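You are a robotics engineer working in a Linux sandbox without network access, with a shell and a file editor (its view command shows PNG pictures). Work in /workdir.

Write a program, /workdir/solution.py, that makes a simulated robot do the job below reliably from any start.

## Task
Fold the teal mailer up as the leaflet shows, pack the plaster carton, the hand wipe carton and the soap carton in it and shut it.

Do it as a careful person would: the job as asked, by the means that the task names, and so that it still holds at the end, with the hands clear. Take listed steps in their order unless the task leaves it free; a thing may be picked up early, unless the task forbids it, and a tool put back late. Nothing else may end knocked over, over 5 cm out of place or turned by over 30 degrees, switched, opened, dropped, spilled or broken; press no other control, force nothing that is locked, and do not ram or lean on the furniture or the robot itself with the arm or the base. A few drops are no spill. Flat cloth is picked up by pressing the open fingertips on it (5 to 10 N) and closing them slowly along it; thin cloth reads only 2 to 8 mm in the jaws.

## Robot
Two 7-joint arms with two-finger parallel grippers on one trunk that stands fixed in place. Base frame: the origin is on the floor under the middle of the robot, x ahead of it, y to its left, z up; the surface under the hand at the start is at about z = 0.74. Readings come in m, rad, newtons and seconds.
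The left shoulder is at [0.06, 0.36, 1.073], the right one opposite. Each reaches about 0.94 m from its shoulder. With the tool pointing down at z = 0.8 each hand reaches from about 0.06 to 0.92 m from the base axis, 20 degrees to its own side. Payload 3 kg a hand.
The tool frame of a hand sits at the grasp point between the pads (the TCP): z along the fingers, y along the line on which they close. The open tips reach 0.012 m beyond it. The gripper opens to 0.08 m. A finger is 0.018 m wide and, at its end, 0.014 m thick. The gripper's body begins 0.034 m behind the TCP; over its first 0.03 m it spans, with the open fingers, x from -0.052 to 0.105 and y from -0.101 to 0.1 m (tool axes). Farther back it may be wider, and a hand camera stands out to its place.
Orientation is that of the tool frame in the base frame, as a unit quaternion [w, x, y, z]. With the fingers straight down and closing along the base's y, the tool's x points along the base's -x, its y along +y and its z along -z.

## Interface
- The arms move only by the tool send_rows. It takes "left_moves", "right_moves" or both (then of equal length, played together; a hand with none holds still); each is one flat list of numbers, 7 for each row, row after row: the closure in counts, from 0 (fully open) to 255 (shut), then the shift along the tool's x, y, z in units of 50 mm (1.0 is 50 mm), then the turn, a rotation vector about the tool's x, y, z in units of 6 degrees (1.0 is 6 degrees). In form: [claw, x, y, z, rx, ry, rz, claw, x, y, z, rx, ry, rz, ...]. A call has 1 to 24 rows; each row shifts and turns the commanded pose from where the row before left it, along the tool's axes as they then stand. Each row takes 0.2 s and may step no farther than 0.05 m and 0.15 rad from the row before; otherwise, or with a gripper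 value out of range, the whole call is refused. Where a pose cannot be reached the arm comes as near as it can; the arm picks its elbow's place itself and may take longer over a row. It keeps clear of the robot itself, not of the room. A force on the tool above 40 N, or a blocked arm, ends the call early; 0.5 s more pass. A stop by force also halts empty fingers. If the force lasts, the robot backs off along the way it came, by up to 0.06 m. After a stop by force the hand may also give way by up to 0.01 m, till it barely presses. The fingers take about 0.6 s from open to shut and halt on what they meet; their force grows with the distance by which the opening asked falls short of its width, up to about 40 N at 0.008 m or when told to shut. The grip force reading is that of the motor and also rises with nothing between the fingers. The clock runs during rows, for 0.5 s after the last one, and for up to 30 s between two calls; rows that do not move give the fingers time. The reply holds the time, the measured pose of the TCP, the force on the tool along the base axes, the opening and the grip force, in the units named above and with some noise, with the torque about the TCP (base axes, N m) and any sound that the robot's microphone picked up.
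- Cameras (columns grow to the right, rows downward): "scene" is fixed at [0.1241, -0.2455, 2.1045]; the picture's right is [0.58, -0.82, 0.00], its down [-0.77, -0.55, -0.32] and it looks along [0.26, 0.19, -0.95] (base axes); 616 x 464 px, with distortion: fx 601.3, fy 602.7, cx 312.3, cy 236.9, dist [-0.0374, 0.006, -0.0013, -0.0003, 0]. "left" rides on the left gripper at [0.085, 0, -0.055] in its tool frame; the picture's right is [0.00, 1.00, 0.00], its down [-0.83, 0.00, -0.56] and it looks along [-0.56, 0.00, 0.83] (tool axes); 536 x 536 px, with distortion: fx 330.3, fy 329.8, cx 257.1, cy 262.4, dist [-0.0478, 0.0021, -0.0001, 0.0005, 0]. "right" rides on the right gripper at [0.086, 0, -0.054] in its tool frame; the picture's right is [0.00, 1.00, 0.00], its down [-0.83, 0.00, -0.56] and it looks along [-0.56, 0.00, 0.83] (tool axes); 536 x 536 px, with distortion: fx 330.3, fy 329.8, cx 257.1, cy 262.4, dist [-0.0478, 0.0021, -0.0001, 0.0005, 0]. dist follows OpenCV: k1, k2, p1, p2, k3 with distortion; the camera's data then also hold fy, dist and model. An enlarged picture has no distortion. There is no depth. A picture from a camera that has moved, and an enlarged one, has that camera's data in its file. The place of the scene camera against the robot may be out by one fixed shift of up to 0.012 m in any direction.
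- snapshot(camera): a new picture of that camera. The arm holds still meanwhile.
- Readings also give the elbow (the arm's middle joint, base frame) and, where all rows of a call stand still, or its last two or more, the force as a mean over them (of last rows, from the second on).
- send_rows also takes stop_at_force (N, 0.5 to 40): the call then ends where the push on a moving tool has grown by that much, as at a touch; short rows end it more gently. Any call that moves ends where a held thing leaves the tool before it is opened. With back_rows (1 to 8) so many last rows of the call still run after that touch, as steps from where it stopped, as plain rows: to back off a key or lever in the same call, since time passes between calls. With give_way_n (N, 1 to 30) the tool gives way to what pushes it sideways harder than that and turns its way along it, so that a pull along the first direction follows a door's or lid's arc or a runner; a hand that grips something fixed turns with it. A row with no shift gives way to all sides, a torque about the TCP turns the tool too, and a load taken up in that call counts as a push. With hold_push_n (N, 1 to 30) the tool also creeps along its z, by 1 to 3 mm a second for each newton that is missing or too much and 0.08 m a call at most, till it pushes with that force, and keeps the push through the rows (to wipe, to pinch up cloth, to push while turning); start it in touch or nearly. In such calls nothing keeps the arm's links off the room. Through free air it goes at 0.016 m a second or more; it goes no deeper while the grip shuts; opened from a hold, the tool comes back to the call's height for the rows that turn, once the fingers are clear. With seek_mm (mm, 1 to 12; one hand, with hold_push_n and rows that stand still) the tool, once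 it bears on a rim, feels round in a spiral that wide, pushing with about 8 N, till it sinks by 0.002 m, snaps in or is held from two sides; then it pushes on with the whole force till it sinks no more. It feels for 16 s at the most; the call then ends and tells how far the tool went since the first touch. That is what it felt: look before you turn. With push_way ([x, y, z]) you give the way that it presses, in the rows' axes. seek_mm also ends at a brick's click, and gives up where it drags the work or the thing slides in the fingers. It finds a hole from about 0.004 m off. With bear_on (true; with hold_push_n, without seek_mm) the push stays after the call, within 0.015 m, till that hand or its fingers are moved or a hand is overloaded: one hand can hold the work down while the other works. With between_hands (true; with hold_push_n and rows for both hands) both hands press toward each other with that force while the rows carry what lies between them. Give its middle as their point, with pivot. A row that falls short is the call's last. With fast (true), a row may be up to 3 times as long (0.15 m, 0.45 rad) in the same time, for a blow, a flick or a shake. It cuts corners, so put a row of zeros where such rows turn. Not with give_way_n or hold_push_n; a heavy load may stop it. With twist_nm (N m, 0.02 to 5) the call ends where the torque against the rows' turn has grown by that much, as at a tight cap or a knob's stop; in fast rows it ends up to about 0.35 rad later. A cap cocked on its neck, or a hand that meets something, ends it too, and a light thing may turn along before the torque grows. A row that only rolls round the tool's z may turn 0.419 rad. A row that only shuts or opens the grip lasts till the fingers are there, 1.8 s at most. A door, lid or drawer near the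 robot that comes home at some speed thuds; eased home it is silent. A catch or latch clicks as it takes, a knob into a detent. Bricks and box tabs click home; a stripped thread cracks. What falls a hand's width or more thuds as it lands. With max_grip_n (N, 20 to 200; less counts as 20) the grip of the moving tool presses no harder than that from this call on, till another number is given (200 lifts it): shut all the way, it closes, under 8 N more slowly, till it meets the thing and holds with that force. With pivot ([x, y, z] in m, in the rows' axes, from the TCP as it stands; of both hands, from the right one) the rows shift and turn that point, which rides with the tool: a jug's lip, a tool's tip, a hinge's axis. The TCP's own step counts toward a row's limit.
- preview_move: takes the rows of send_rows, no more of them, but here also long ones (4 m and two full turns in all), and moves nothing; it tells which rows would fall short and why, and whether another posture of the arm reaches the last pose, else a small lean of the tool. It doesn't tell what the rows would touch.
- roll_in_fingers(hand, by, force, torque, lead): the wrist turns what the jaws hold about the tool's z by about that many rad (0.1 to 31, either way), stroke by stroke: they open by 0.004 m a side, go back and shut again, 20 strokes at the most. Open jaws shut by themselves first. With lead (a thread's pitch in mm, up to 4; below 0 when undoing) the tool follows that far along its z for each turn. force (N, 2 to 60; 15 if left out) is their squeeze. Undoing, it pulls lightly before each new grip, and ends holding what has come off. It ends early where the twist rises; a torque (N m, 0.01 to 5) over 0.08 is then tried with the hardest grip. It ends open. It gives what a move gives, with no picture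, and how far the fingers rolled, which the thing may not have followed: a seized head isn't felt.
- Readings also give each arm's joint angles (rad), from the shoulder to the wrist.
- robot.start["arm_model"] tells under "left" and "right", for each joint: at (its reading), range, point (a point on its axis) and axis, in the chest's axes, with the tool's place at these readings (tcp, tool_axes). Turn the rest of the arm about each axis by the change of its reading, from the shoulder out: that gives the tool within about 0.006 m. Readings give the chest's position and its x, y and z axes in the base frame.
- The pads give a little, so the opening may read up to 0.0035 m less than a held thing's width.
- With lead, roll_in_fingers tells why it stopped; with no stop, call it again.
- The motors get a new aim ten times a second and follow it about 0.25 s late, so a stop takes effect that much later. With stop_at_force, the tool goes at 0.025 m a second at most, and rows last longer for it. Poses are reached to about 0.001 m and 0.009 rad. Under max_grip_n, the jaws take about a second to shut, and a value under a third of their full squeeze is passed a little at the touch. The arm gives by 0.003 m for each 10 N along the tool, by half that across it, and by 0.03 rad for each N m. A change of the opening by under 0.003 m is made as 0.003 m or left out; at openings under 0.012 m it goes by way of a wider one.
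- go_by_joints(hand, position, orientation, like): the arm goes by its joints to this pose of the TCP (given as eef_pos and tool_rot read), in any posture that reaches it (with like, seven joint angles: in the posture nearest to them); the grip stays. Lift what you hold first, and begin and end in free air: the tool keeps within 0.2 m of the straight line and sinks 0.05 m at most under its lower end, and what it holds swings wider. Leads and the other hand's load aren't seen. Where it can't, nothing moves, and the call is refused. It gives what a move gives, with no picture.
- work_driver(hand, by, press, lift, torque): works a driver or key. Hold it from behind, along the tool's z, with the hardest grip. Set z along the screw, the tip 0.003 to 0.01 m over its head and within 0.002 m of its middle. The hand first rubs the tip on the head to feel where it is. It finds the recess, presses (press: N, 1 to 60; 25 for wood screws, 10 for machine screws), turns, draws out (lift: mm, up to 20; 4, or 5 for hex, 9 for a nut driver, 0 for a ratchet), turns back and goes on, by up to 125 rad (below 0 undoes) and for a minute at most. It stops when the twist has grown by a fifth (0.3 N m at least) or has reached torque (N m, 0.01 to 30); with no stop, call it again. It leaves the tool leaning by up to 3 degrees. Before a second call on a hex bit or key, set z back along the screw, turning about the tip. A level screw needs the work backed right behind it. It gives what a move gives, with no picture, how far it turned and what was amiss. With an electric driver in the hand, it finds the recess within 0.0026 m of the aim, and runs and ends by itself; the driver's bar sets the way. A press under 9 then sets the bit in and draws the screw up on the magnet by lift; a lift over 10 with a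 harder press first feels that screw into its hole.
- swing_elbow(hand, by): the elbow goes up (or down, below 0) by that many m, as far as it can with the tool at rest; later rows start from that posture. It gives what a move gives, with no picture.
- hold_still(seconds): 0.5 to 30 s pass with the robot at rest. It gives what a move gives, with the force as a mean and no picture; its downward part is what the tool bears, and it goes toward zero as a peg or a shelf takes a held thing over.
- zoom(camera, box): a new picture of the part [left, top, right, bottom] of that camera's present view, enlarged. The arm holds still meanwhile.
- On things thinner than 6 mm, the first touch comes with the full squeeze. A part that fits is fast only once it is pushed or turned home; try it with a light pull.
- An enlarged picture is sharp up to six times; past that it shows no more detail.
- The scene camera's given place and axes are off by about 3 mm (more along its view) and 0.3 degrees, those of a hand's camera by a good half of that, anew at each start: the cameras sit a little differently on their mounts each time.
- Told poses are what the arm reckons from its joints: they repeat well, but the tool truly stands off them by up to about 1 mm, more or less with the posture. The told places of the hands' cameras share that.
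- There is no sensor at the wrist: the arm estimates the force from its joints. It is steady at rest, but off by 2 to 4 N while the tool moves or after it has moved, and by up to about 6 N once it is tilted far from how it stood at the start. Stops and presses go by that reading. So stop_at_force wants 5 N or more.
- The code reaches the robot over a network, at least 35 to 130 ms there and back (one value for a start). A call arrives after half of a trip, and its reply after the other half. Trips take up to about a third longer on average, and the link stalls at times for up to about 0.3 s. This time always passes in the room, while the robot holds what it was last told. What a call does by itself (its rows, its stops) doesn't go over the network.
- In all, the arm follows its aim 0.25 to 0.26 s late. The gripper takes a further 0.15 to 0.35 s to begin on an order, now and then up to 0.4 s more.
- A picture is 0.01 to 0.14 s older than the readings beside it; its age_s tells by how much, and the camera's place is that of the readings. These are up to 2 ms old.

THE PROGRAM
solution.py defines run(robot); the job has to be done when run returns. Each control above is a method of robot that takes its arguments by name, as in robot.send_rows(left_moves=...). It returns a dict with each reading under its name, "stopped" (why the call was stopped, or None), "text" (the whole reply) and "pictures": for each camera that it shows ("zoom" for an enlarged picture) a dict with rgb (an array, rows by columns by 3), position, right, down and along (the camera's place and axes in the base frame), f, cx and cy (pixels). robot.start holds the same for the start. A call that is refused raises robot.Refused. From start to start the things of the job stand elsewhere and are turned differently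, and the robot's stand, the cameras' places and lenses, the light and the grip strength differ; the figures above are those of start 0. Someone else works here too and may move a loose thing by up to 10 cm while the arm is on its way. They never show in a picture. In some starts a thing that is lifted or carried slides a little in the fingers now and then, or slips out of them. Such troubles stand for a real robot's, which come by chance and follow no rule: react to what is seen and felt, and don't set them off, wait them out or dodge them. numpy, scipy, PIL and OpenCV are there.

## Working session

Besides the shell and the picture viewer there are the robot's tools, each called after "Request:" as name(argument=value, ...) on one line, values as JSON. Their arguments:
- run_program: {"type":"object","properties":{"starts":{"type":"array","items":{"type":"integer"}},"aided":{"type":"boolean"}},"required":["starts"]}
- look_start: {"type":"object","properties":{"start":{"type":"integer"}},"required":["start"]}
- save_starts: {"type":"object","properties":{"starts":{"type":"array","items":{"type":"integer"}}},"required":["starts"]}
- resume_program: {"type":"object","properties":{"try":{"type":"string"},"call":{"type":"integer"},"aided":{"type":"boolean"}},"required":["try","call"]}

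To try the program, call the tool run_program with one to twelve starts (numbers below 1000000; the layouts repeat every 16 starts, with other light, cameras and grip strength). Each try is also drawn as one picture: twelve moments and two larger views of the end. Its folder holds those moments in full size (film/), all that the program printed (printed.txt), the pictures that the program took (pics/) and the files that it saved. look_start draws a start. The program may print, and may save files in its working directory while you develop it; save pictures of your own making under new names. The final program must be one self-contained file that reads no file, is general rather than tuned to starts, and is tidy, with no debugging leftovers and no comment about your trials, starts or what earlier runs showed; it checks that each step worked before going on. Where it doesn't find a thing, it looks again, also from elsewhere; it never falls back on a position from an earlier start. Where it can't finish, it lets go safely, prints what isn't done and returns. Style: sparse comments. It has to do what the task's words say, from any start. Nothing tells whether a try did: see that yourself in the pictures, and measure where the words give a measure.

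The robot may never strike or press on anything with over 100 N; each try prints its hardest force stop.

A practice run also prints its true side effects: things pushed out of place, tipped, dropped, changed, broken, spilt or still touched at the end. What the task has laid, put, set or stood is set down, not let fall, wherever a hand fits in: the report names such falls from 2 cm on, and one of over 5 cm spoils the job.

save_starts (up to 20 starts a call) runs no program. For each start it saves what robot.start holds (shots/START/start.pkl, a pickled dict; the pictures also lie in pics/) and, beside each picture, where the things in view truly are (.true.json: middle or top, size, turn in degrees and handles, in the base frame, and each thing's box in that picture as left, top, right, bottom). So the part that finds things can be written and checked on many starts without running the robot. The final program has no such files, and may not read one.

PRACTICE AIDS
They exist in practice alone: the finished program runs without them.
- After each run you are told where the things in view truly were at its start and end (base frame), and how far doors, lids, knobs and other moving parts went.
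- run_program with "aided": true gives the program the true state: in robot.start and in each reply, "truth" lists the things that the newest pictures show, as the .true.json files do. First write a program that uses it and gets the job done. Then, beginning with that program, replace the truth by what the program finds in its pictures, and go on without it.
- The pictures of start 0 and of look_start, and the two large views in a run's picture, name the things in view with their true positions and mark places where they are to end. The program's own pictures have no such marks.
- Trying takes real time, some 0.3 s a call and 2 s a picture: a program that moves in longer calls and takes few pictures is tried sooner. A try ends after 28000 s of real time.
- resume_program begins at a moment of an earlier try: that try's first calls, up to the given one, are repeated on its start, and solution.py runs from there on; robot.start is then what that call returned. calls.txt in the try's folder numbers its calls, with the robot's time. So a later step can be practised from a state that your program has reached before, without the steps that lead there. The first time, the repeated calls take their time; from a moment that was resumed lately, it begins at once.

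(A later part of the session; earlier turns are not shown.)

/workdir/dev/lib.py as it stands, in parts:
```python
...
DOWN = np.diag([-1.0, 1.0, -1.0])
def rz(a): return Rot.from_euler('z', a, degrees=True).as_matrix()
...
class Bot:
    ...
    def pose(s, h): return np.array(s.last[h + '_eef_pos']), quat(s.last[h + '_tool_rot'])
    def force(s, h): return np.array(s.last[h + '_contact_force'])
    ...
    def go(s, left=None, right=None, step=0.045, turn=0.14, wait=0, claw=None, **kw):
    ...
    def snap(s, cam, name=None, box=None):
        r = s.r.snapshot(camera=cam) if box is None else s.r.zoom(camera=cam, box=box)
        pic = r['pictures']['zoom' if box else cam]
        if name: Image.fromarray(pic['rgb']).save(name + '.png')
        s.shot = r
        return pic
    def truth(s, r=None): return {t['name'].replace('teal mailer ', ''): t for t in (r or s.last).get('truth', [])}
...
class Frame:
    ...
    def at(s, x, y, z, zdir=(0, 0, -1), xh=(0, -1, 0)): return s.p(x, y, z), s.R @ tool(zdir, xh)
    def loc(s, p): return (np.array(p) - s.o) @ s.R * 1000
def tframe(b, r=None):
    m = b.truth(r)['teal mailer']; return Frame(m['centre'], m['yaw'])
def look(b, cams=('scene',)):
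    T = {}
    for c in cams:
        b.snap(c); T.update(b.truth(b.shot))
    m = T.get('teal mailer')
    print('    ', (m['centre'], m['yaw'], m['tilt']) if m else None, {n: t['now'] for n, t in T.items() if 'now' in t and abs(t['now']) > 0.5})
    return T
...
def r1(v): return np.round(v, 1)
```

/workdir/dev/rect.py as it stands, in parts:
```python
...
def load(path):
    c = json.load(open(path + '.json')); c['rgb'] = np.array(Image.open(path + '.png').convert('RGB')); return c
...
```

View /workdir/tmp/a.png

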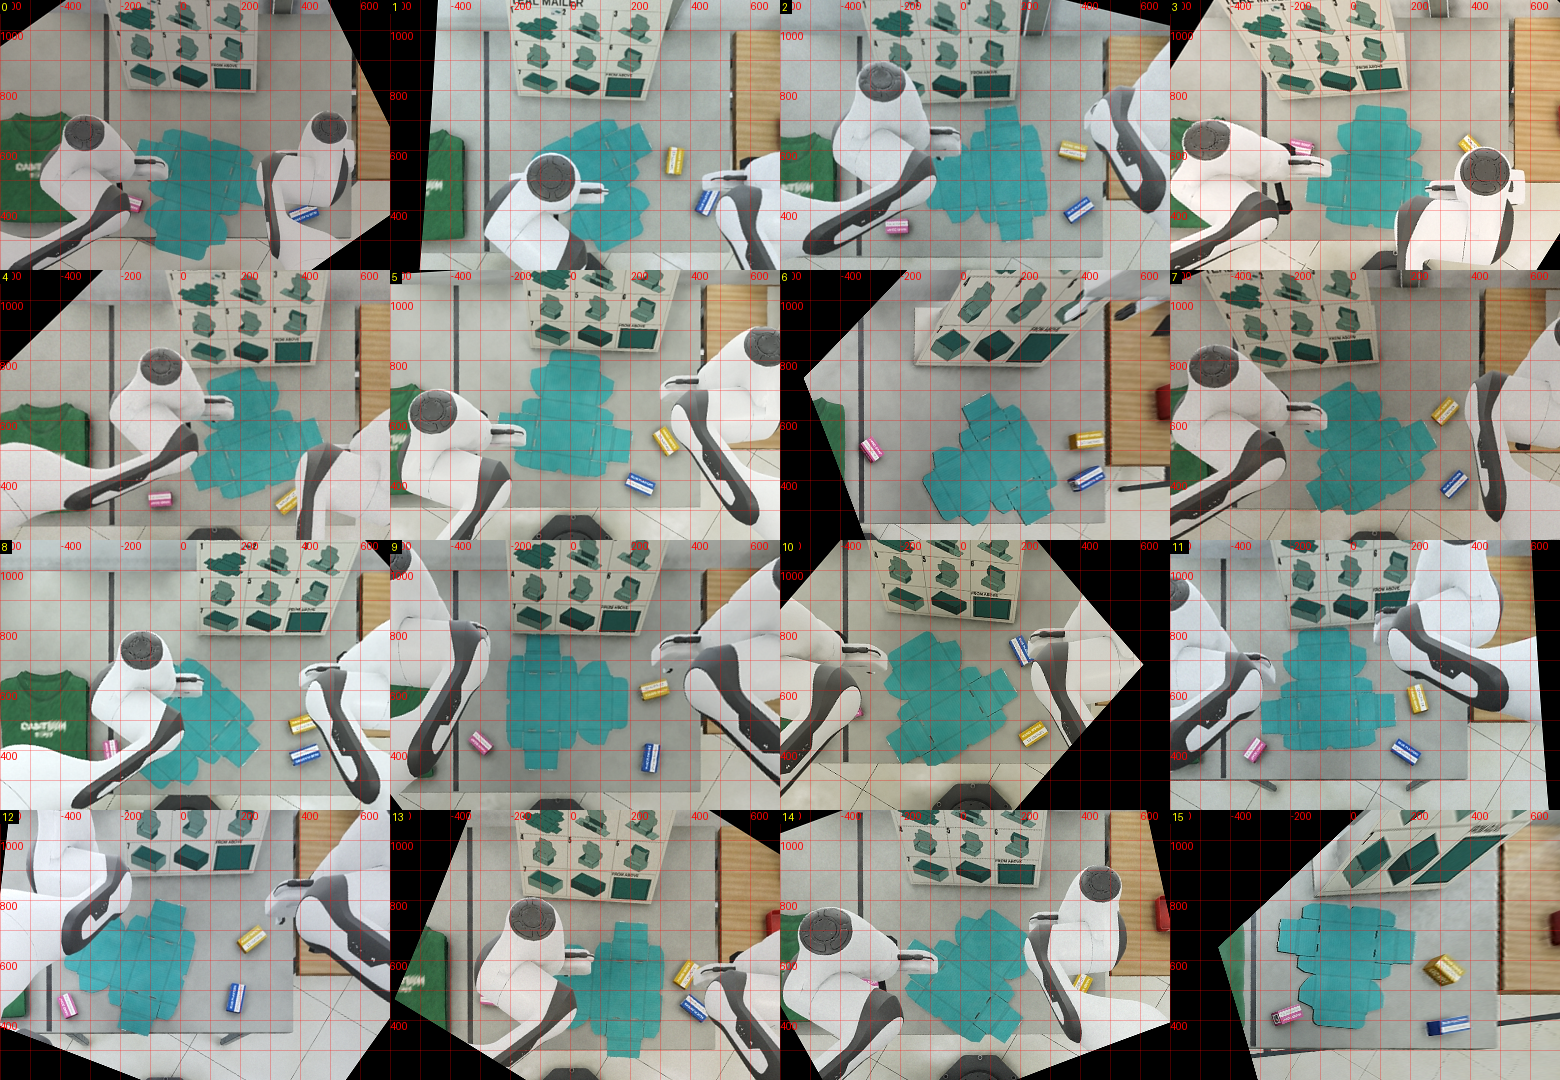

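```bash
cd /workdir; ls; ls runs; cat dev/lib.py; cat dev/mk.sh
```

```text
dev
pics
runs
shots
solution.py
start0
tmp
tools_montage.py
002_start0
003_start3
004_start3
005_start3
006_start3
007_start3
008_start12
009_start12
010_start12
011_start12
012_start12
013_start12
014_start12
015_start12
016_start12
017_start12
import numpy as np
from scipy.spatial.transform import Rotation as Rot
from PIL import Image
np.set_printoptions(precision=4, suppress=True, linewidth=200)
DOWN = np.diag([-1.0, 1.0, -1.0])
def rz(a): return Rot.from_euler('z', a, degrees=True).as_matrix()
def rx(a): return Rot.from_euler('x', a, degrees=True).as_matrix()
def ry(a): return Rot.from_euler('y', a, degrees=True).as_matrix()
def quat(q): return Rot.from_quat([q[1], q[2], q[3], q[0]]).as_matrix()
def toq(R):
    q = Rot.from_matrix(R).as_quat(); return [float(q[3]), float(q[0]), float(q[1]), float(q[2])]
class Bot:
    def __init__(s, robot):
        s.r = robot; s.last = robot.start; s.cmd = {}; s.claw = {}
        for h in ('left', 'right'):
            s.cmd[h] = s.pose(h); s.claw[h] = float(np.clip(255 * (1 - s.last[h + '_opening'] / 0.08), 0, 255))
            if s.claw[h] > 248: s.claw[h] = 255
            if s.claw[h] < 3: s.claw[h] = 0
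    def pose(s, h): return np.array(s.last[h + '_eef_pos']), quat(s.last[h + '_tool_rot'])
    def force(s, h): return np.array(s.last[h + '_contact_force'])
    def steps(s, h, way, step, turn):
        p, R = s.cmd[h]; out = []
        for q, Q in way:
            n = max(1, int(np.ceil(max(np.linalg.norm(q - p) / step, Rot.from_matrix(R.T @ Q).magnitude() / turn) - 1e-6)))
            w = Rot.from_matrix(R.T @ Q).as_rotvec()
            out += [(p + (q - p) * k / n, R @ Rot.from_rotvec(w * k / n).as_matrix()) for k in range(1, n + 1)]
            p, R = q, Q
        return out
    def go(s, left=None, right=None, step=0.045, turn=0.14, wait=0, claw=None, **kw):
        ways = {h: w for h, w in (('left', left), ('right', right)) if w is not None}
        ways = {h: s.steps(h, [w] if isinstance(w, tuple) else w, step, turn) for h, w in ways.items()}
        n = max(map(len, ways.values())) + wait
        for h in ways:
            ways[h] += [ways[h][-1]] * (n - len(ways[h]))
            if claw is not None: s.claw[h] = claw
        for i in range(0, n, 24):
            args = {}
            for h, w in ways.items():
                p, R = s.cmd[h]; rows = []
                for q, Q in w[i:i + 24]:
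                    rows += [s.claw[h], *(R.T @ (q - p) / 0.05), *(Rot.from_matrix(R.T @ Q).as_rotvec() / np.radians(6))]
                    p, R = q, Q
                s.cmd[h] = (p, R); args[h + '_moves'] = [float(v) for v in rows]
            s.last = s.r.send_rows(**args, **kw)
            for ln in s.last['text'].split('\n'):
                if ln.strip() and not ln.startswith(('clock', 'left_', 'right_', 'chest', 'left joints', 'right joints', 'stopped')): print('  NOTE', ln[:300])
            extra = [k for k in s.last if k.startswith(('left_', 'right_')) and k.split('_', 1)[1] not in ('eef_pos', 'tool_rot', 'contact_force', 'wrist_torque', 'opening', 'grasp_force', 'joint angles', 'elbow', 'mean force', 'still pressing with', 'mean torque')]
            if extra: print('  EXTRA', {k: s.last[k] for k in extra})
            if s.last['stopped'] or 'hold_push_n' in kw:
                for h in ways: s.cmd[h] = s.pose(h)
            if s.last['stopped']:
                print('STOPPED', s.last['stopped']); break
        return s.last
    def rep(s, tag=''):
        o = '%-14s t=%.1f' % (tag, s.last['clock'])
        for h in ('left', 'right'):
            p, R = s.pose(h)
            o += ' | %s p%s e%s r%.1f F%s o%.1f' % (h[0], np.round(p * 1000, 1), np.round((p - s.cmd[h][0]) * 1000, 1), np.degrees(Rot.from_matrix(R.T @ s.cmd[h][1]).magnitude()), np.round(s.force(h), 1), s.last[h + '_opening'] * 1000)
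        print(o)
    def snap(s, cam, name=None, box=None):
        r = s.r.snapshot(camera=cam) if box is None else s.r.zoom(camera=cam, box=box)
        pic = r['pictures']['zoom' if box else cam]
        if name: Image.fromarray(pic['rgb']).save(name + '.png')
        s.shot = r
        return pic
    def truth(s, r=None): return {t['name'].replace('teal mailer ', ''): t for t in (r or s.last).get('truth', [])}
    def angles(s, r=None):
        T = s.truth(r)
        m = T.get('teal mailer')
        print('    ', (m['centre'], m['yaw'], m['tilt']) if m else None, {n: t['now'] for n, t in T.items() if 'now' in t and abs(t['now']) > 0.5}, 'unseen', 17 - len([1 for t in T.values() if 'now' in t]) - 1)
def tool(zdir, xhint):
    z = np.array(zdir, float); z /= np.linalg.norm(z)
    x = np.array(xhint, float); x -= z * (x @ z); x /= np.linalg.norm(x)
    return np.column_stack([x, np.cross(z, x), z])
CAMP = np.array([0.086, 0, -0.054])
CAMR = np.array([[0, -0.827, -0.562], [1, 0, 0], [0, -0.562, 0.827]])
def campose(pos, along, down):
    a = np.array(along, float); a /= np.linalg.norm(a)
    d = np.array(down, float); d -= a * (d @ a); d /= np.linalg.norm(d)
    R = np.column_stack([np.cross(d, a), d, a]) @ CAMR.T
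    R = Rot.from_matrix(R).as_matrix()
    return np.array(pos) - R @ CAMP, R
class Frame:
    def __init__(s, c, yaw): s.o = np.array([c[0], c[1], 0.74]); s.R = rz(yaw)
    def p(s, x, y, z): return s.o + s.R @ np.array([x, y, z]) / 1000
    def at(s, x, y, z, zdir=(0, 0, -1), xh=(0, -1, 0)): return s.p(x, y, z), s.R @ tool(zdir, xh)
    def loc(s, p): return (np.array(p) - s.o) @ s.R * 1000
def tframe(b, r=None):
    m = b.truth(r)['teal mailer']; return Frame(m['centre'], m['yaw'])
def look(b, cams=('scene',)):
    T = {}
    for c in cams:
        b.snap(c); T.update(b.truth(b.shot))
    m = T.get('teal mailer')
    print('    ', (m['centre'], m['yaw'], m['tilt']) if m else None, {n: t['now'] for n, t in T.items() if 'now' in t and abs(t['now']) > 0.5})
    return T
def ang(b, *names):
    T = b.truth(); m = T.get('teal mailer')
    return ' '.join('%s=%s' % (n, T[n]['now'] if n in T else '?') for n in names) + (' M%s %s t%s' % (m['centre'], m['yaw'], m['tilt']) if m else '')
def r1(v): return np.round(v, 1)
#!/bin/bash
cd /workdir/dev; cat lib.py "$@" > ../solution.py
```

```bash
cd /workdir; cat dev/e5.py; echo ------; cat dev/e7.py; echo -----; cat dev/rect.py; cat tools_montage.py
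```

```text
def run(robot):
    b = Bot(robot); F = tframe(b); X = 30
    hold = dict(zdir=(0, -0.36, -1), xh=(0, 1, 0))
    push = dict(zdir=(0, 0, -1), xh=(0, -1, 0))
    b.go(left=F.at(X, 10, 120, **hold), right=F.at(X, -140, 120, **push), claw=255)
    look(b, ['right'])
    b.go(left=F.at(X, 10, 22, **hold), right=F.at(X, -140, 25, **push))
    b.go(left=F.at(X, 10, 17, **hold), step=0.001, wait=1)
    b.go(left=b.cmd['left'], wait=10, hold_push_n=24, bear_on=True)
    def st(t): print(t, r1(F.loc(b.pose('right')[0])), r1(b.force('right') @ F.R), r1(b.force('left') @ F.R), ang(b, 'front wall'))
    def arc(a, r=50): return F.at(X, -59 - 9 - r * np.cos(np.radians(a)), 12.8 + (r + 6) * np.sin(np.radians(a)))
    b.go(right=F.at(X, -135, 14))
    b.go(right=[F.at(X, -129, 12.8), arc(0)], step=0.001); st(0)
    for e in (6, 12, 18, 27, 36, 45):
        b.go(right=[arc(a) for a in (e - 4, e - 2, e)]); st(e)
    b.go(right=F.at(X, -135, 50), step=0.01); st('off')
    b.go(right=[F.at(X, -135, 14), F.at(X, -125, 14)], step=0.01); st('off')
    a0 = b.truth()['front wall']['now']
    if a0 < 4: return
    def pu(a, r=45):
        t = np.radians(a); l = np.radians(np.clip(a - 60, 0, 30))
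        z = np.array([0, np.sin(l), -np.cos(l)]); f = np.array([0, np.cos(l), np.sin(l)])
        c = np.array([X, -59 - r * np.cos(t) - 1.5 * np.sin(t), 1.5 + r * np.sin(t) - 1.5 * np.cos(t)])
        return F.at(*(c - 12 * z - 9 * f), zdir=z, xh=(0, -1, 0))
    def arc2(a, r=55): return F.at(X, -59 - 9 - r * np.cos(np.radians(a)), 14 + r * (np.sin(np.radians(a)) - np.sin(np.radians(a0))))
    b.go(right=[arc2(a) for a in np.linspace(a0, 60, 8)], step=0.01); st(60)
    for a in (90, 110, 130):
        b.go(right=[pu(t) for t in range(70, a + 1, 10)], step=0.01, wait=2); st(a)
        b.go(right=[pu(t) for t in range(a, 69, -10)] + [F.at(X, -125, 40)], step=0.01, wait=2); st('off')
        robot.hold_still(seconds=5); b.go(right=b.cmd['right']); st('later')
------
def run(robot):
    b = Bot(robot); F = tframe(b); X = 30
    def st(t): print(t, r1(F.loc(b.pose('right')[0])), r1(b.force('right') @ F.R), r1(b.force('left') @ F.R), ang(b, 'front wall', 'left front ear', 'right front ear'))
    hold = dict(zdir=(0, -0.36, -1), xh=(0, 1, 0))
    b.go(left=[F.at(X, 10, 30, **hold), F.at(X, 90, 30, **hold), F.at(X, 90, 22, **hold)])
    b.go(left=F.at(X, 90, 17, **hold), step=0.001, wait=1)
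    b.go(left=b.cmd['left'], wait=8, hold_push_n=10, bear_on=True); st('held')
    def pu(a, r=45):
        t = np.radians(a); l = np.radians(np.clip(min(a - 60, 175 - a), 0, 20))
        z = np.array([0, np.sin(l), -np.cos(l)]); f = np.array([0, np.cos(l), np.sin(l)])
        c = np.array([X, -59 - r * np.cos(t) - 1.5 * np.sin(t), 1.5 + r * np.sin(t) - 1.5 * np.cos(t)])
        if a > 150: return F.at(*(c - 12 * z + 9 * f * 0), zdir=z, xh=(0, -1, 0))
        return F.at(*(c - 12 * z - 9 * f), zdir=z, xh=(0, -1, 0))
    for a in (140, 150, 160, 170, 176):
        b.go(right=[pu(t) for t in range(70, a - 9, 10)], step=0.02)
        b.go(right=pu(a), step=0.002, wait=2); st(a)
        b.go(right=[pu(t) for t in range(a - 10, 69, -10)] + [F.at(X, -110, 45)], step=0.02, wait=2); st('off')
-----
import json, numpy as np, cv2
from PIL import Image, ImageDraw
def load(path):
    c = json.load(open(path + '.json')); c['rgb'] = np.array(Image.open(path + '.png').convert('RGB')); return c
def project(c, P):
    d = np.asarray(P) - np.array(c['position'])
    z = d @ np.array(c['along']); x = d @ np.array(c['right']) / z; y = d @ np.array(c['down']) / z
    if 'dist' in c and c['dist'] is not None:
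        k1, k2, p1, p2, k3 = c['dist']; r2 = x * x + y * y; f = 1 + k1 * r2 + k2 * r2 ** 2 + k3 * r2 ** 3
        x, y = x * f + 2 * p1 * x * y + p2 * (r2 + 2 * x * x), y * f + p1 * (r2 + 2 * y * y) + 2 * p2 * x * y
    return np.stack([c['cx'] + c['f'] * x, c['cy'] + c.get('fy', c['f']) * y], -1)
def rect(c, o, u, v, ur, vr, s, grid=10):
    a = np.arange(ur[0], ur[1], 1 / s); b = np.arange(vr[1], vr[0], -1 / s)
    P = np.array(o) + (a[None, :, None] * np.array(u) + b[:, None, None] * np.array(v)) / 1000
    uv = project(c, P).astype(np.float32)
    im = Image.fromarray(cv2.remap(c['rgb'], uv[..., 0], uv[..., 1], cv2.INTER_CUBIC))
    if grid:
        d = ImageDraw.Draw(im, 'RGBA')
        for t in range(int(np.ceil(ur[0] / grid)) * grid, int(ur[1]), grid):
            d.line([((t - ur[0]) * s, 0), ((t - ur[0]) * s, im.height)], fill=(255, 0, 0, 70))
            if t % (2 * grid) == 0: d.text(((t - ur[0]) * s + 1, 0), str(t), fill=(255, 0, 0))
        for t in range(int(np.ceil(vr[0] / grid)) * grid, int(vr[1]), grid):
            d.line([(0, (vr[1] - t) * s), (im.width, (vr[1] - t) * s)], fill=(255, 0, 0, 70))
            if t % (2 * grid) == 0: d.text((0, (vr[1] - t) * s), str(t), fill=(255, 0, 0))
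    return im
import sys
from PIL import Image, ImageDraw
def montage(files, out, cols=3, w=None, labels=None):
    ims=[Image.open(f).convert('RGB') if isinstance(f,str) else f for f in files]
    if w: ims=[i.resize((w,int(i.height*w/i.width)),Image.LANCZOS) for i in ims]
    W=max(i.width for i in ims); H=max(i.height for i in ims)
    rows=(len(ims)+cols-1)//cols
    M=Image.new('RGB',(W*cols,H*rows))
    d=ImageDraw.Draw(M)
    for k,i in enumerate(ims):
        M.paste(i,((k%cols)*W,(k//cols)*H))
        l=labels[k] if labels else (files[k].split('/')[-1] if isinstance(files[k],str) else str(k))
        d.rectangle([(k%cols)*W,(k//cols)*H,(k%cols)*W+7*len(l)+4,(k//cols)*H+13],fill='black')
        d.text(((k%cols)*W+2,(k//cols)*H+1),l,fill='yellow')
    M.save(out)
if __name__=='__main__':
    montage(sys.argv[4:], sys.argv[1], int(sys.argv[2]), int(sys.argv[3]) or None)
```

View /workdir/start0/pics/000_scene.png

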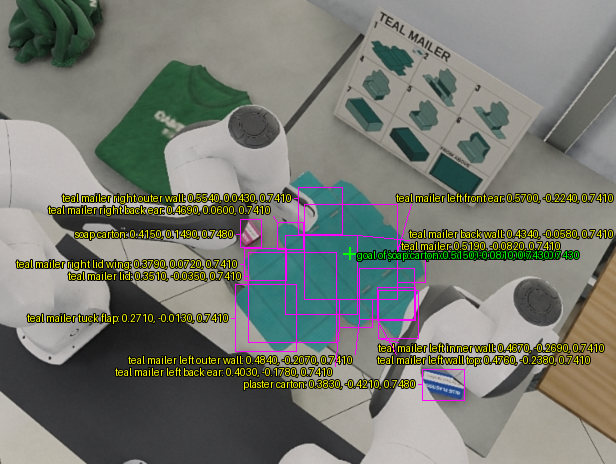

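```bash
cd /workdir; cat runs/016_start12/printed.txt | cut -c1-200 | head -30; python3 - <<'E'
import json,glob
for s in range(16):
    T={}
    for c in ('scene','left','right'):
        for t in json.load(open(f'shots/{s}/pics/000_{c}.true.json'))['things']: T[t['name']]=t
    m=T['teal mailer']
    print(s,m['centre'][:2],round(m['yaw']),[(n[:4],t['centre'][:2],round(t['yaw'])) for n,t in T.items() if 'carton' in n and 'goal' not in n and 'centre' in t])
E
sed -i "s/'left joints', 'right joints', 'stopped'/'left joints', 'right joints', 'stopped', 'stops so far'/" dev/lib.py
cat > dev/e8.py <<'E'
def run(robot):
    b = Bot(robot); F = tframe(b)
    def st(t):
        T = look(b); print(t, r1(b.pose('right')[0] * 1000), r1(b.force('right')))
    p = F.p(0, 0, 15.2); R = DOWN @ rz(0)
    R = rz(20) @ DOWN
    b.go(left=(np.array([0.4, 0.35, 1.05]), DOWN))
    b.go(right=[(p + [0, 0, 0.1], R), (p + [0, 0, 0.006], R)], claw=0); st('above')
    b.go(right=(p + [0, 0, 0.0005], R), step=0.001)
    b.go(right=b.cmd['right'], wait=6, hold_push_n=6); st('pressed')
    p, R = b.cmd['right']
    b.go(right=(p, rz(-30) @ R), turn=0.05, hold_push_n=6); st('turn -30')
    p, R = b.cmd['right']
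    b.go(right=(p + [0, 0.06, 0], R), step=0.01, hold_push_n=6); st('shift y 60')
    p, R = b.cmd['right']
    b.go(right=(p + [0, -0.04, 0], rz(-30) @ R), step=0.01, turn=0.05, hold_push_n=6); st('both')
    p, R = b.cmd['right']
    b.go(right=(p + [0, 0, 0.15], R)); st('up')
E
dev/mk.sh e8.py
```

```text
     ([0.569, 0.09, 0.741], -17.0, 0) {}
0 [  31.7 -123.7   12.5] [ -1.5 -15.    3.4] [-5.6  6.7 22.8] front wall=0.0 M[0.572, 0.091, 0.741] -17.0 t0
6 [  31.9 -123.6   16.7] [  1.  -13.1  -1. ] [-5.9  6.9 23. ] front wall=4.0 M[0.572, 0.091, 0.741] -17.0 t0
12 [  31.8 -123.    22.4] [  0.4 -12.4  -1.5] [-5.6  6.8 23. ] front wall=9.6 M[0.572, 0.091, 0.741] -17.0 t0
18 [  31.8 -121.7   27.8] [  0.3 -14.7  -0.4] [-5.7  7.  23.1] front wall=14.5 M[0.572, 0.091, 0.741] -17.0 t0
27 [  31.4 -118.9   36.2] [  0.5 -15.2   1.2] [-5.4  7.1 22.8] front wall=22.1 M[0.572, 0.091, 0.741] -17.0 t0
36 [  30.8 -108.1   45.2] [-0.9 -0.2  0.8] [-5.1  6.5 22.6] front wall=8.1 M[0.572, 0.091, 0.741] -17.0 t0
45 [  29.9 -102.7   52.3] [-0.7 -0.   0.4] [-5.4  6.7 23.3] front wall=8.1 M[0.572, 0.091, 0.741] -17.0 t0
off [  29.5 -135.    49.9] [-0.1  1.1  0.4] [-5.3  7.1 23. ] front wall=8.1 M[0.572, 0.091, 0.741] -17.0 t0
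off [  30.3 -125.2   13.5] [-0.8 -1.2  0.2] [-5.   6.2 22.9] front wall=8.1 M[0.572, 0.091, 0.741] -17.0 t0
60 [ 30.1 -97.9  55.8] [-4.6 -9.2  6.6] [-4.7  6.5 23.1] front wall=57.8 M[0.573, 0.091, 0.741] -17.0 t0
90 [ 30.3 -75.2  52. ] [-0.  -2.9  0.5] [-5.1  6.7 23.3] front wall=86.1 M[0.573, 0.091, 0.741] -17.0 t0
off [  30.2 -125.2   39.9] [-0.9  1.2 -0.1] [-5.1  6.4 23.3] front wall=42.7 M[0.573, 0.091, 0.741] -17.0 t0
later [  30.  -125.3   39.7] [-0.9  1.1  0.1] [-4.6  6.1 22.9] front wall=42.7 M[0.573, 0.091, 0.741] -17.0 t0
110 [ 30.1 -59.5  50.6] [-0.8 -4.   2.4] [-4.3  5.9 22.7] front wall=107.0 M[0.573, 0.091, 0.741] -17.0 t0
off [  30.2 -124.9   39.7] [-0.8 -0.6  1.4] [-4.1  6.  22.7] front wall=54.2 M[0.573, 0.091, 0.741] -17.0 t0
later [  30.2 -124.8   39.8] [-0.6 -0.6  1.6] [-3.9  5.6 22.8] front wall=54.2 M[0.573, 0.09, 0.741] -17.0 t0
130 [ 30.3 -45.7  43.9] [-0.2 -3.7  1.3] [-3.7  5.3 22.5] front wall=126.9 M[0.573, 0.09, 0.741] -17.0 t0
off [  30.5 -125.    39.8] [-0.7 -0.5 -0.1] [-3.8  5.2 22.5] front wall=65.3 M[0.573, 0.09, 0.741] -17.0 t0
later [  30.5 -125.    39.8] [-0.7 -0.4  0. ] [-3.5  4.8 22.5] front wall=65.3 M[0.573, 0.09, 0.741] -17.0 t0
0 [0.519, -0.082] 75 [('plas', [0.383, -0.421], 111), ('hand', [0.496, -0.496], 161), ('soap', [0.415, 0.149], 72)]
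1 [0.543, -0.048] 116 [('plas', [0.426, -0.449], -25), ('hand', [0.558, -0.341], 172), ('soap', [0.393, 0.213], -142)]
2 [0.531, -0.167] 8 [('plas', [0.41, -0.396], -55), ('hand', [0.604, -0.377], -104), ('soap', [0.355, 0.201], 92)]
3 [0.466, -0.084] -95 [('plas', [0.374, -0.377], -62), ('hand', [0.607, -0.408], 44), ('soap', [0.61, 0.153], -102)]
4 [0.492, -0.251] -71 [('plas', [0.437, -0.51], -141), ('hand', [0.335, -0.358], 128), ('soap', [0.343, 0.065], 94)]
5 [0.537, 0.024] -98 [('plas', [0.382, -0.226], -114), ('hand', [0.523, -0.311], -146), ('soap', [0.386, 0.25], -46)]
6 [0.467, -0.154] 28 [('plas', [0.4, -0.401], 119), ('hand', [0.525, -0.401], -84), ('soap', [0.497, 0.302], -145)]
7 [0.449, -0.073] -60 [('plas', [0.388, -0.347], -44), ('hand', [0.627, -0.317], -43), ('soap', [0.631, 0.228], 107)]
8 [0.533, -0.064] 48 [('plas', [0.389, -0.408], 109), ('hand', [0.491, -0.402], -72), ('soap', [0.397, 0.225], 8)]
9 [0.554, 0.095] 179 [('plas', [0.367, -0.261], -8), ('hand', [0.59, -0.272], 105), ('soap', [0.418, 0.295], 47)]
10 [0.51, 0.03] -59 [('plas', [0.722, -0.198], -153), ('hand', [0.451, -0.237], -57), ('soap', [0.539, 0.354], -158)]
11 [0.522, 0.083] -87 [('plas', [0.392, -0.173], -124), ('hand', [0.565, -0.211], 16), ('soap', [0.399, 0.323], 144)]
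12 [0.569, 0.09] -17 [('plas', [0.465, -0.186], -11), ('hand', [0.658, -0.238], -52), ('soap', [0.441, 0.366], 22)]
13 [0.502, -0.188] -4 [('plas', [0.44, -0.409], 51), ('hand', [0.551, -0.38], -34), ('soap', [0.475, 0.255], -96)]
14 [0.499, 0.003] -126 [('plas', [0.698, -0.302], -149), ('hand', [0.509, -0.393], 152), ('soap', [0.516, 0.302], -92)]
15 [0.655, 0.027] 85 [('plas', [0.376, -0.29], -79), ('hand', [0.555, -0.274], -132), ('soap', [0.409, 0.231], 110)]
```

Request:
run_program(starts=[12], aided=true)

```text
start 12: the program ran to its end; ended at 18 s after 14 calls; force stops 1, the hardest at 40 N; side effects: none; picture: runs/018_start12/film.png
truly, at the start (base frame, m): teal mailer middle [0.569, 0.09, 0.741], turned -17.0 degrees; plaster carton middle [0.465, -0.186, 0.748], turned -11.0 degrees; teal mailer inside top [0.57, 0.094, 0.743], turned -17.0 degrees; hand wipe carton middle [0.658, -0.238, 0.748], turned -52.0 degrees; soap carton middle [0.441, 0.366, 0.748], turned 22.0 degrees; teal mailer lid middle [0.619, 0.257, 0.741], turned to -0.0 degrees (shut 90.0, open 0.0); teal mailer right lid wing middle [0.726, 0.226, 0.741], turned to 0.0 degrees (shut 90.0, open 0.0); teal mailer tuck flap middle [0.643, 0.336, 0.741], turned to -0.0 degrees (shut 90.0, open 0.0); teal mailer back wall middle [0.594, 0.174, 0.741], turned to -0.0 degrees (shut 90.0, open 0.0); teal mailer right back ear middle [0.712, 0.137, 0.741], turned to 0.0 degrees (shut 90.0, open 0.0); teal mailer left lid wing middle [0.514, 0.29, 0.741], turned to 0.0 degrees (shut 90.0, open 0.0); teal mailer left back ear middle [0.476, 0.208, 0.741], turned to 0.0 degrees (shut 90.0, open 0.0); teal mailer right outer wall middle [0.694, 0.052, 0.741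], turned to -0.0 degrees (shut 90.0, open 0.0); teal mailer right wall top middle [0.725, 0.043, 0.741], turned to 0.0 degrees (shut 90.0, open 0.0); teal mailer left outer wall middle [0.445, 0.127, 0.741], turned to -0.0 degrees (shut 90.0, open 0.0); teal mailer right inner wall middle [0.755, 0.034, 0.741], turned to 0.0 degrees (shut 90.0, open 0.0)
truly, at the end (base frame, m): teal mailer middle [0.568, 0.095, 0.741], turned -21.0 degrees; plaster carton middle [0.465, -0.186, 0.748], turned -11.0 degrees; teal mailer inside top [0.569, 0.099, 0.743], turned -21.0 degrees; hand wipe carton middle [0.658, -0.238, 0.748], turned -52.0 degrees; teal mailer back wall middle [0.6, 0.178, 0.742], turned to 0.0 degrees (shut 90.0, open 0.0); teal mailer front wall middle [0.535, 0.014, 0.742], turned to 0.1 degrees (shut 90.0, open 0.0); teal mailer left outer wall middle [0.447, 0.143, 0.742], turned to 0.0 degrees (shut 90.0, open 0.0); teal mailer right outer wall middle [0.689, 0.048, 0.742], turned to 0.0 degrees (shut 90.0, open 0.0); teal mailer left back ear middle [0.484, 0.221, 0.742], turned to 0.0 degrees (shut 90.0, open 0.0); teal mailer right back ear middle [0.714, 0.131, 0.742], turned to 0.1 degrees (shut 90.0, open 0.0); teal mailer left front ear middle [0.421, 0.06, 0.742], turned to 0.0 degrees (shut 90.0, open 0.0); teal mailer right front ear middle [0.651, -0.03, 0.742], turned to 0.0 degrees (shut 90.0, open 0.0); teal mailer left wall top middle [0.416, 0.155, 0.742], turned to -0.0 degrees (shut 90.0, open 0.0); teal mailer right wall top middle [0.719, 0.036, 0.742], turned to -0.0 degrees (shut 90.0, open 0.0); teal mailer lid middle [0.631, 0.258, 0.742], turned to -0.0 degrees (shut 90.0, open 0.0); teal mailer left inner wall middle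 [0.387, 0.167, 0.742], turned to -0.0 degrees (shut 90.0, open 0.0)
truly, parts that move: teal mailer lid turns from 90 (shut) to 0 (open) degrees: -0 at the start, -0 to -0 on the way, -0 at the end; teal mailer right lid wing turns from 90 (shut) to 0 (open) degrees: 0 at the start, 0 to 0 on the way, 0 at the end; teal mailer tuck flap turns from 90 (shut) to 0 (open) degrees: -0 at the start, -0 to -0 on the way, -0 at the end; teal mailer back wall turns from 90 (shut) to 0 (open) degrees: -0 at the start, -0 to -0 on the way, 0 at the end; teal mailer right back ear turns from 90 (shut) to 0 (open) degrees: 0 at the start, 0 to 0.1 on the way, 0.1 at the end; teal mailer left lid wing turns from 90 (shut) to 0 (open) degrees: 0 at the start, 0 to 0 on the way, 0 at the end; teal mailer left back ear turns from 90 (shut) to 0 (open) degrees: 0 at the start, 0 to 0 on the way, 0 at the end; teal mailer right outer wall turns from 90 (shut) to 0 (open) degrees: -0 at the start, -0 to 0.1 on the way, 0 at the end
     ([0.569, 0.09, 0.741], -17.0, 0) {}
above [569.3  90.  760.8] [-0.9  0.9  0.9]
     ([0.569, 0.09, 0.741], -17.0, 0) {}
pressed [569.3  89.6 755.2] [-2.3 -0.2  5.7]
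     ([0.568, 0.091, 0.741], -19.0, 0) {}
turn -30 [568.9  89.4 755.2] [-2.1 -1.6  7.6]
STOPPED stopped in row 6 (right hand): the force on the tool passed its limit at 40 N (the readings are from after the stop); the commanded pose is now the measured one
     ([0.569, 0.106, 0.741], -19.0, 0) {}
shift y 60 [568.7 141.9 755.3] [-1.2  0.8  1.1]
     ([0.568, 0.096, 0.741], -21.0, 0) {}
both [569.  102.2 755.2] [-1.8  3.   6.1]
     ([0.568, 0.095, 0.741], -21.0, 0) {}
up [568.9 101.4 902.4] [-1.3  0.  -0.8]
```

```bash
cd /workdir
cat >> dev/lib.py <<'E'
SHORT = {'front wall': 'F', 'back wall': 'B', 'lid': 'Lid', 'tuck flap': 'T', 'left front ear': 'lfe', 'right front ear': 'rfe', 'left back ear': 'lbe', 'right back ear': 'rbe', 'left outer wall': 'lo', 'left wall top': 'lt', 'left inner wall': 'li', 'right outer wall': 'ro', 'right wall top': 'rt', 'right inner wall': 'ri', 'left lid wing': 'lw', 'right lid wing': 'rw'}
def allang(b, F=None):
    T = b.truth(); m = T.get('teal mailer'); o = ' '.join('%s=%.0f' % (s, T[n]['now']) for n, s in SHORT.items() if n in T and abs(T[n]['now']) >= 0.5)
    if m and F: o += ' M%s %.0f t%s' % (np.round(F.loc(m['centre'])), (m['yaw'] - np.degrees(np.arctan2(F.R[1, 0], F.R[0, 0])) + 180) % 360 - 180, m['tilt'])
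    return o
def stat(b, F, t, hands=('left', 'right')):
    print(t, *['%s%s e%.1f F%s o%.0f' % (h[0], np.round(F.loc(b.pose(h)[0])), 1000 * np.linalg.norm(b.pose(h)[0] - b.cmd[h][0]), np.round(b.force(h) @ F.R), b.last[h + '_opening'] * 1000) for h in hands], allang(b, F))
def sd(a): return np.sin(np.radians(a))
def cd(a): return np.cos(np.radians(a))
def hold(b, h, F, x, y, z=15.2, n=24, **o):
    b.go(**{h: F.at(x, y, z + 7, **o)})
    b.go(**{h: F.at(x, y, z + 1, **o)}, step=0.001, wait=1)
    b.go(**{h: b.cmd[h]}, wait=10, hold_push_n=n, bear_on=True)
E
cat > dev/e9.py <<'E'
def run(robot):
    b = Bot(robot); F = tframe(b)
    H = dict(zdir=(0, 0.36, -1), xh=(0, -1, 0))
    P = dict(zdir=(0, 0, -1), xh=(0, 1, 0))
    b.go(right=F.at(0, -30, 120, **H), left=F.at(0, 305, 120, **P), claw=255)
    hold(b, 'right', F, 0, -30, z=17.5, **H)
    b.snap('scene')
    def st(t): stat(b, F, t, ['left'])
    def arc(a, r=222): return F.at(0, 59 + 9 + r * cd(a), 12.8 + r * sd(a), **P)
    b.go(left=F.at(0, 302, 16, **P))
    b.go(left=[F.at(0, 296, 12.8, **P), arc(0)], step=0.001); st(0)
    last = 0
    for e in (3, 6, 10, 15, 20, 25, 30, 40, 50):
        b.go(left=[arc(a) for a in np.linspace(last, e, 4)[1:]]); st(e); last = e
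    b.go(left=F.at(0, 330, 150, **P), step=0.02); st('off')
    b.snap('scene', 'a')
E
dev/mk.sh e9.py
```

```text
(no output)
```

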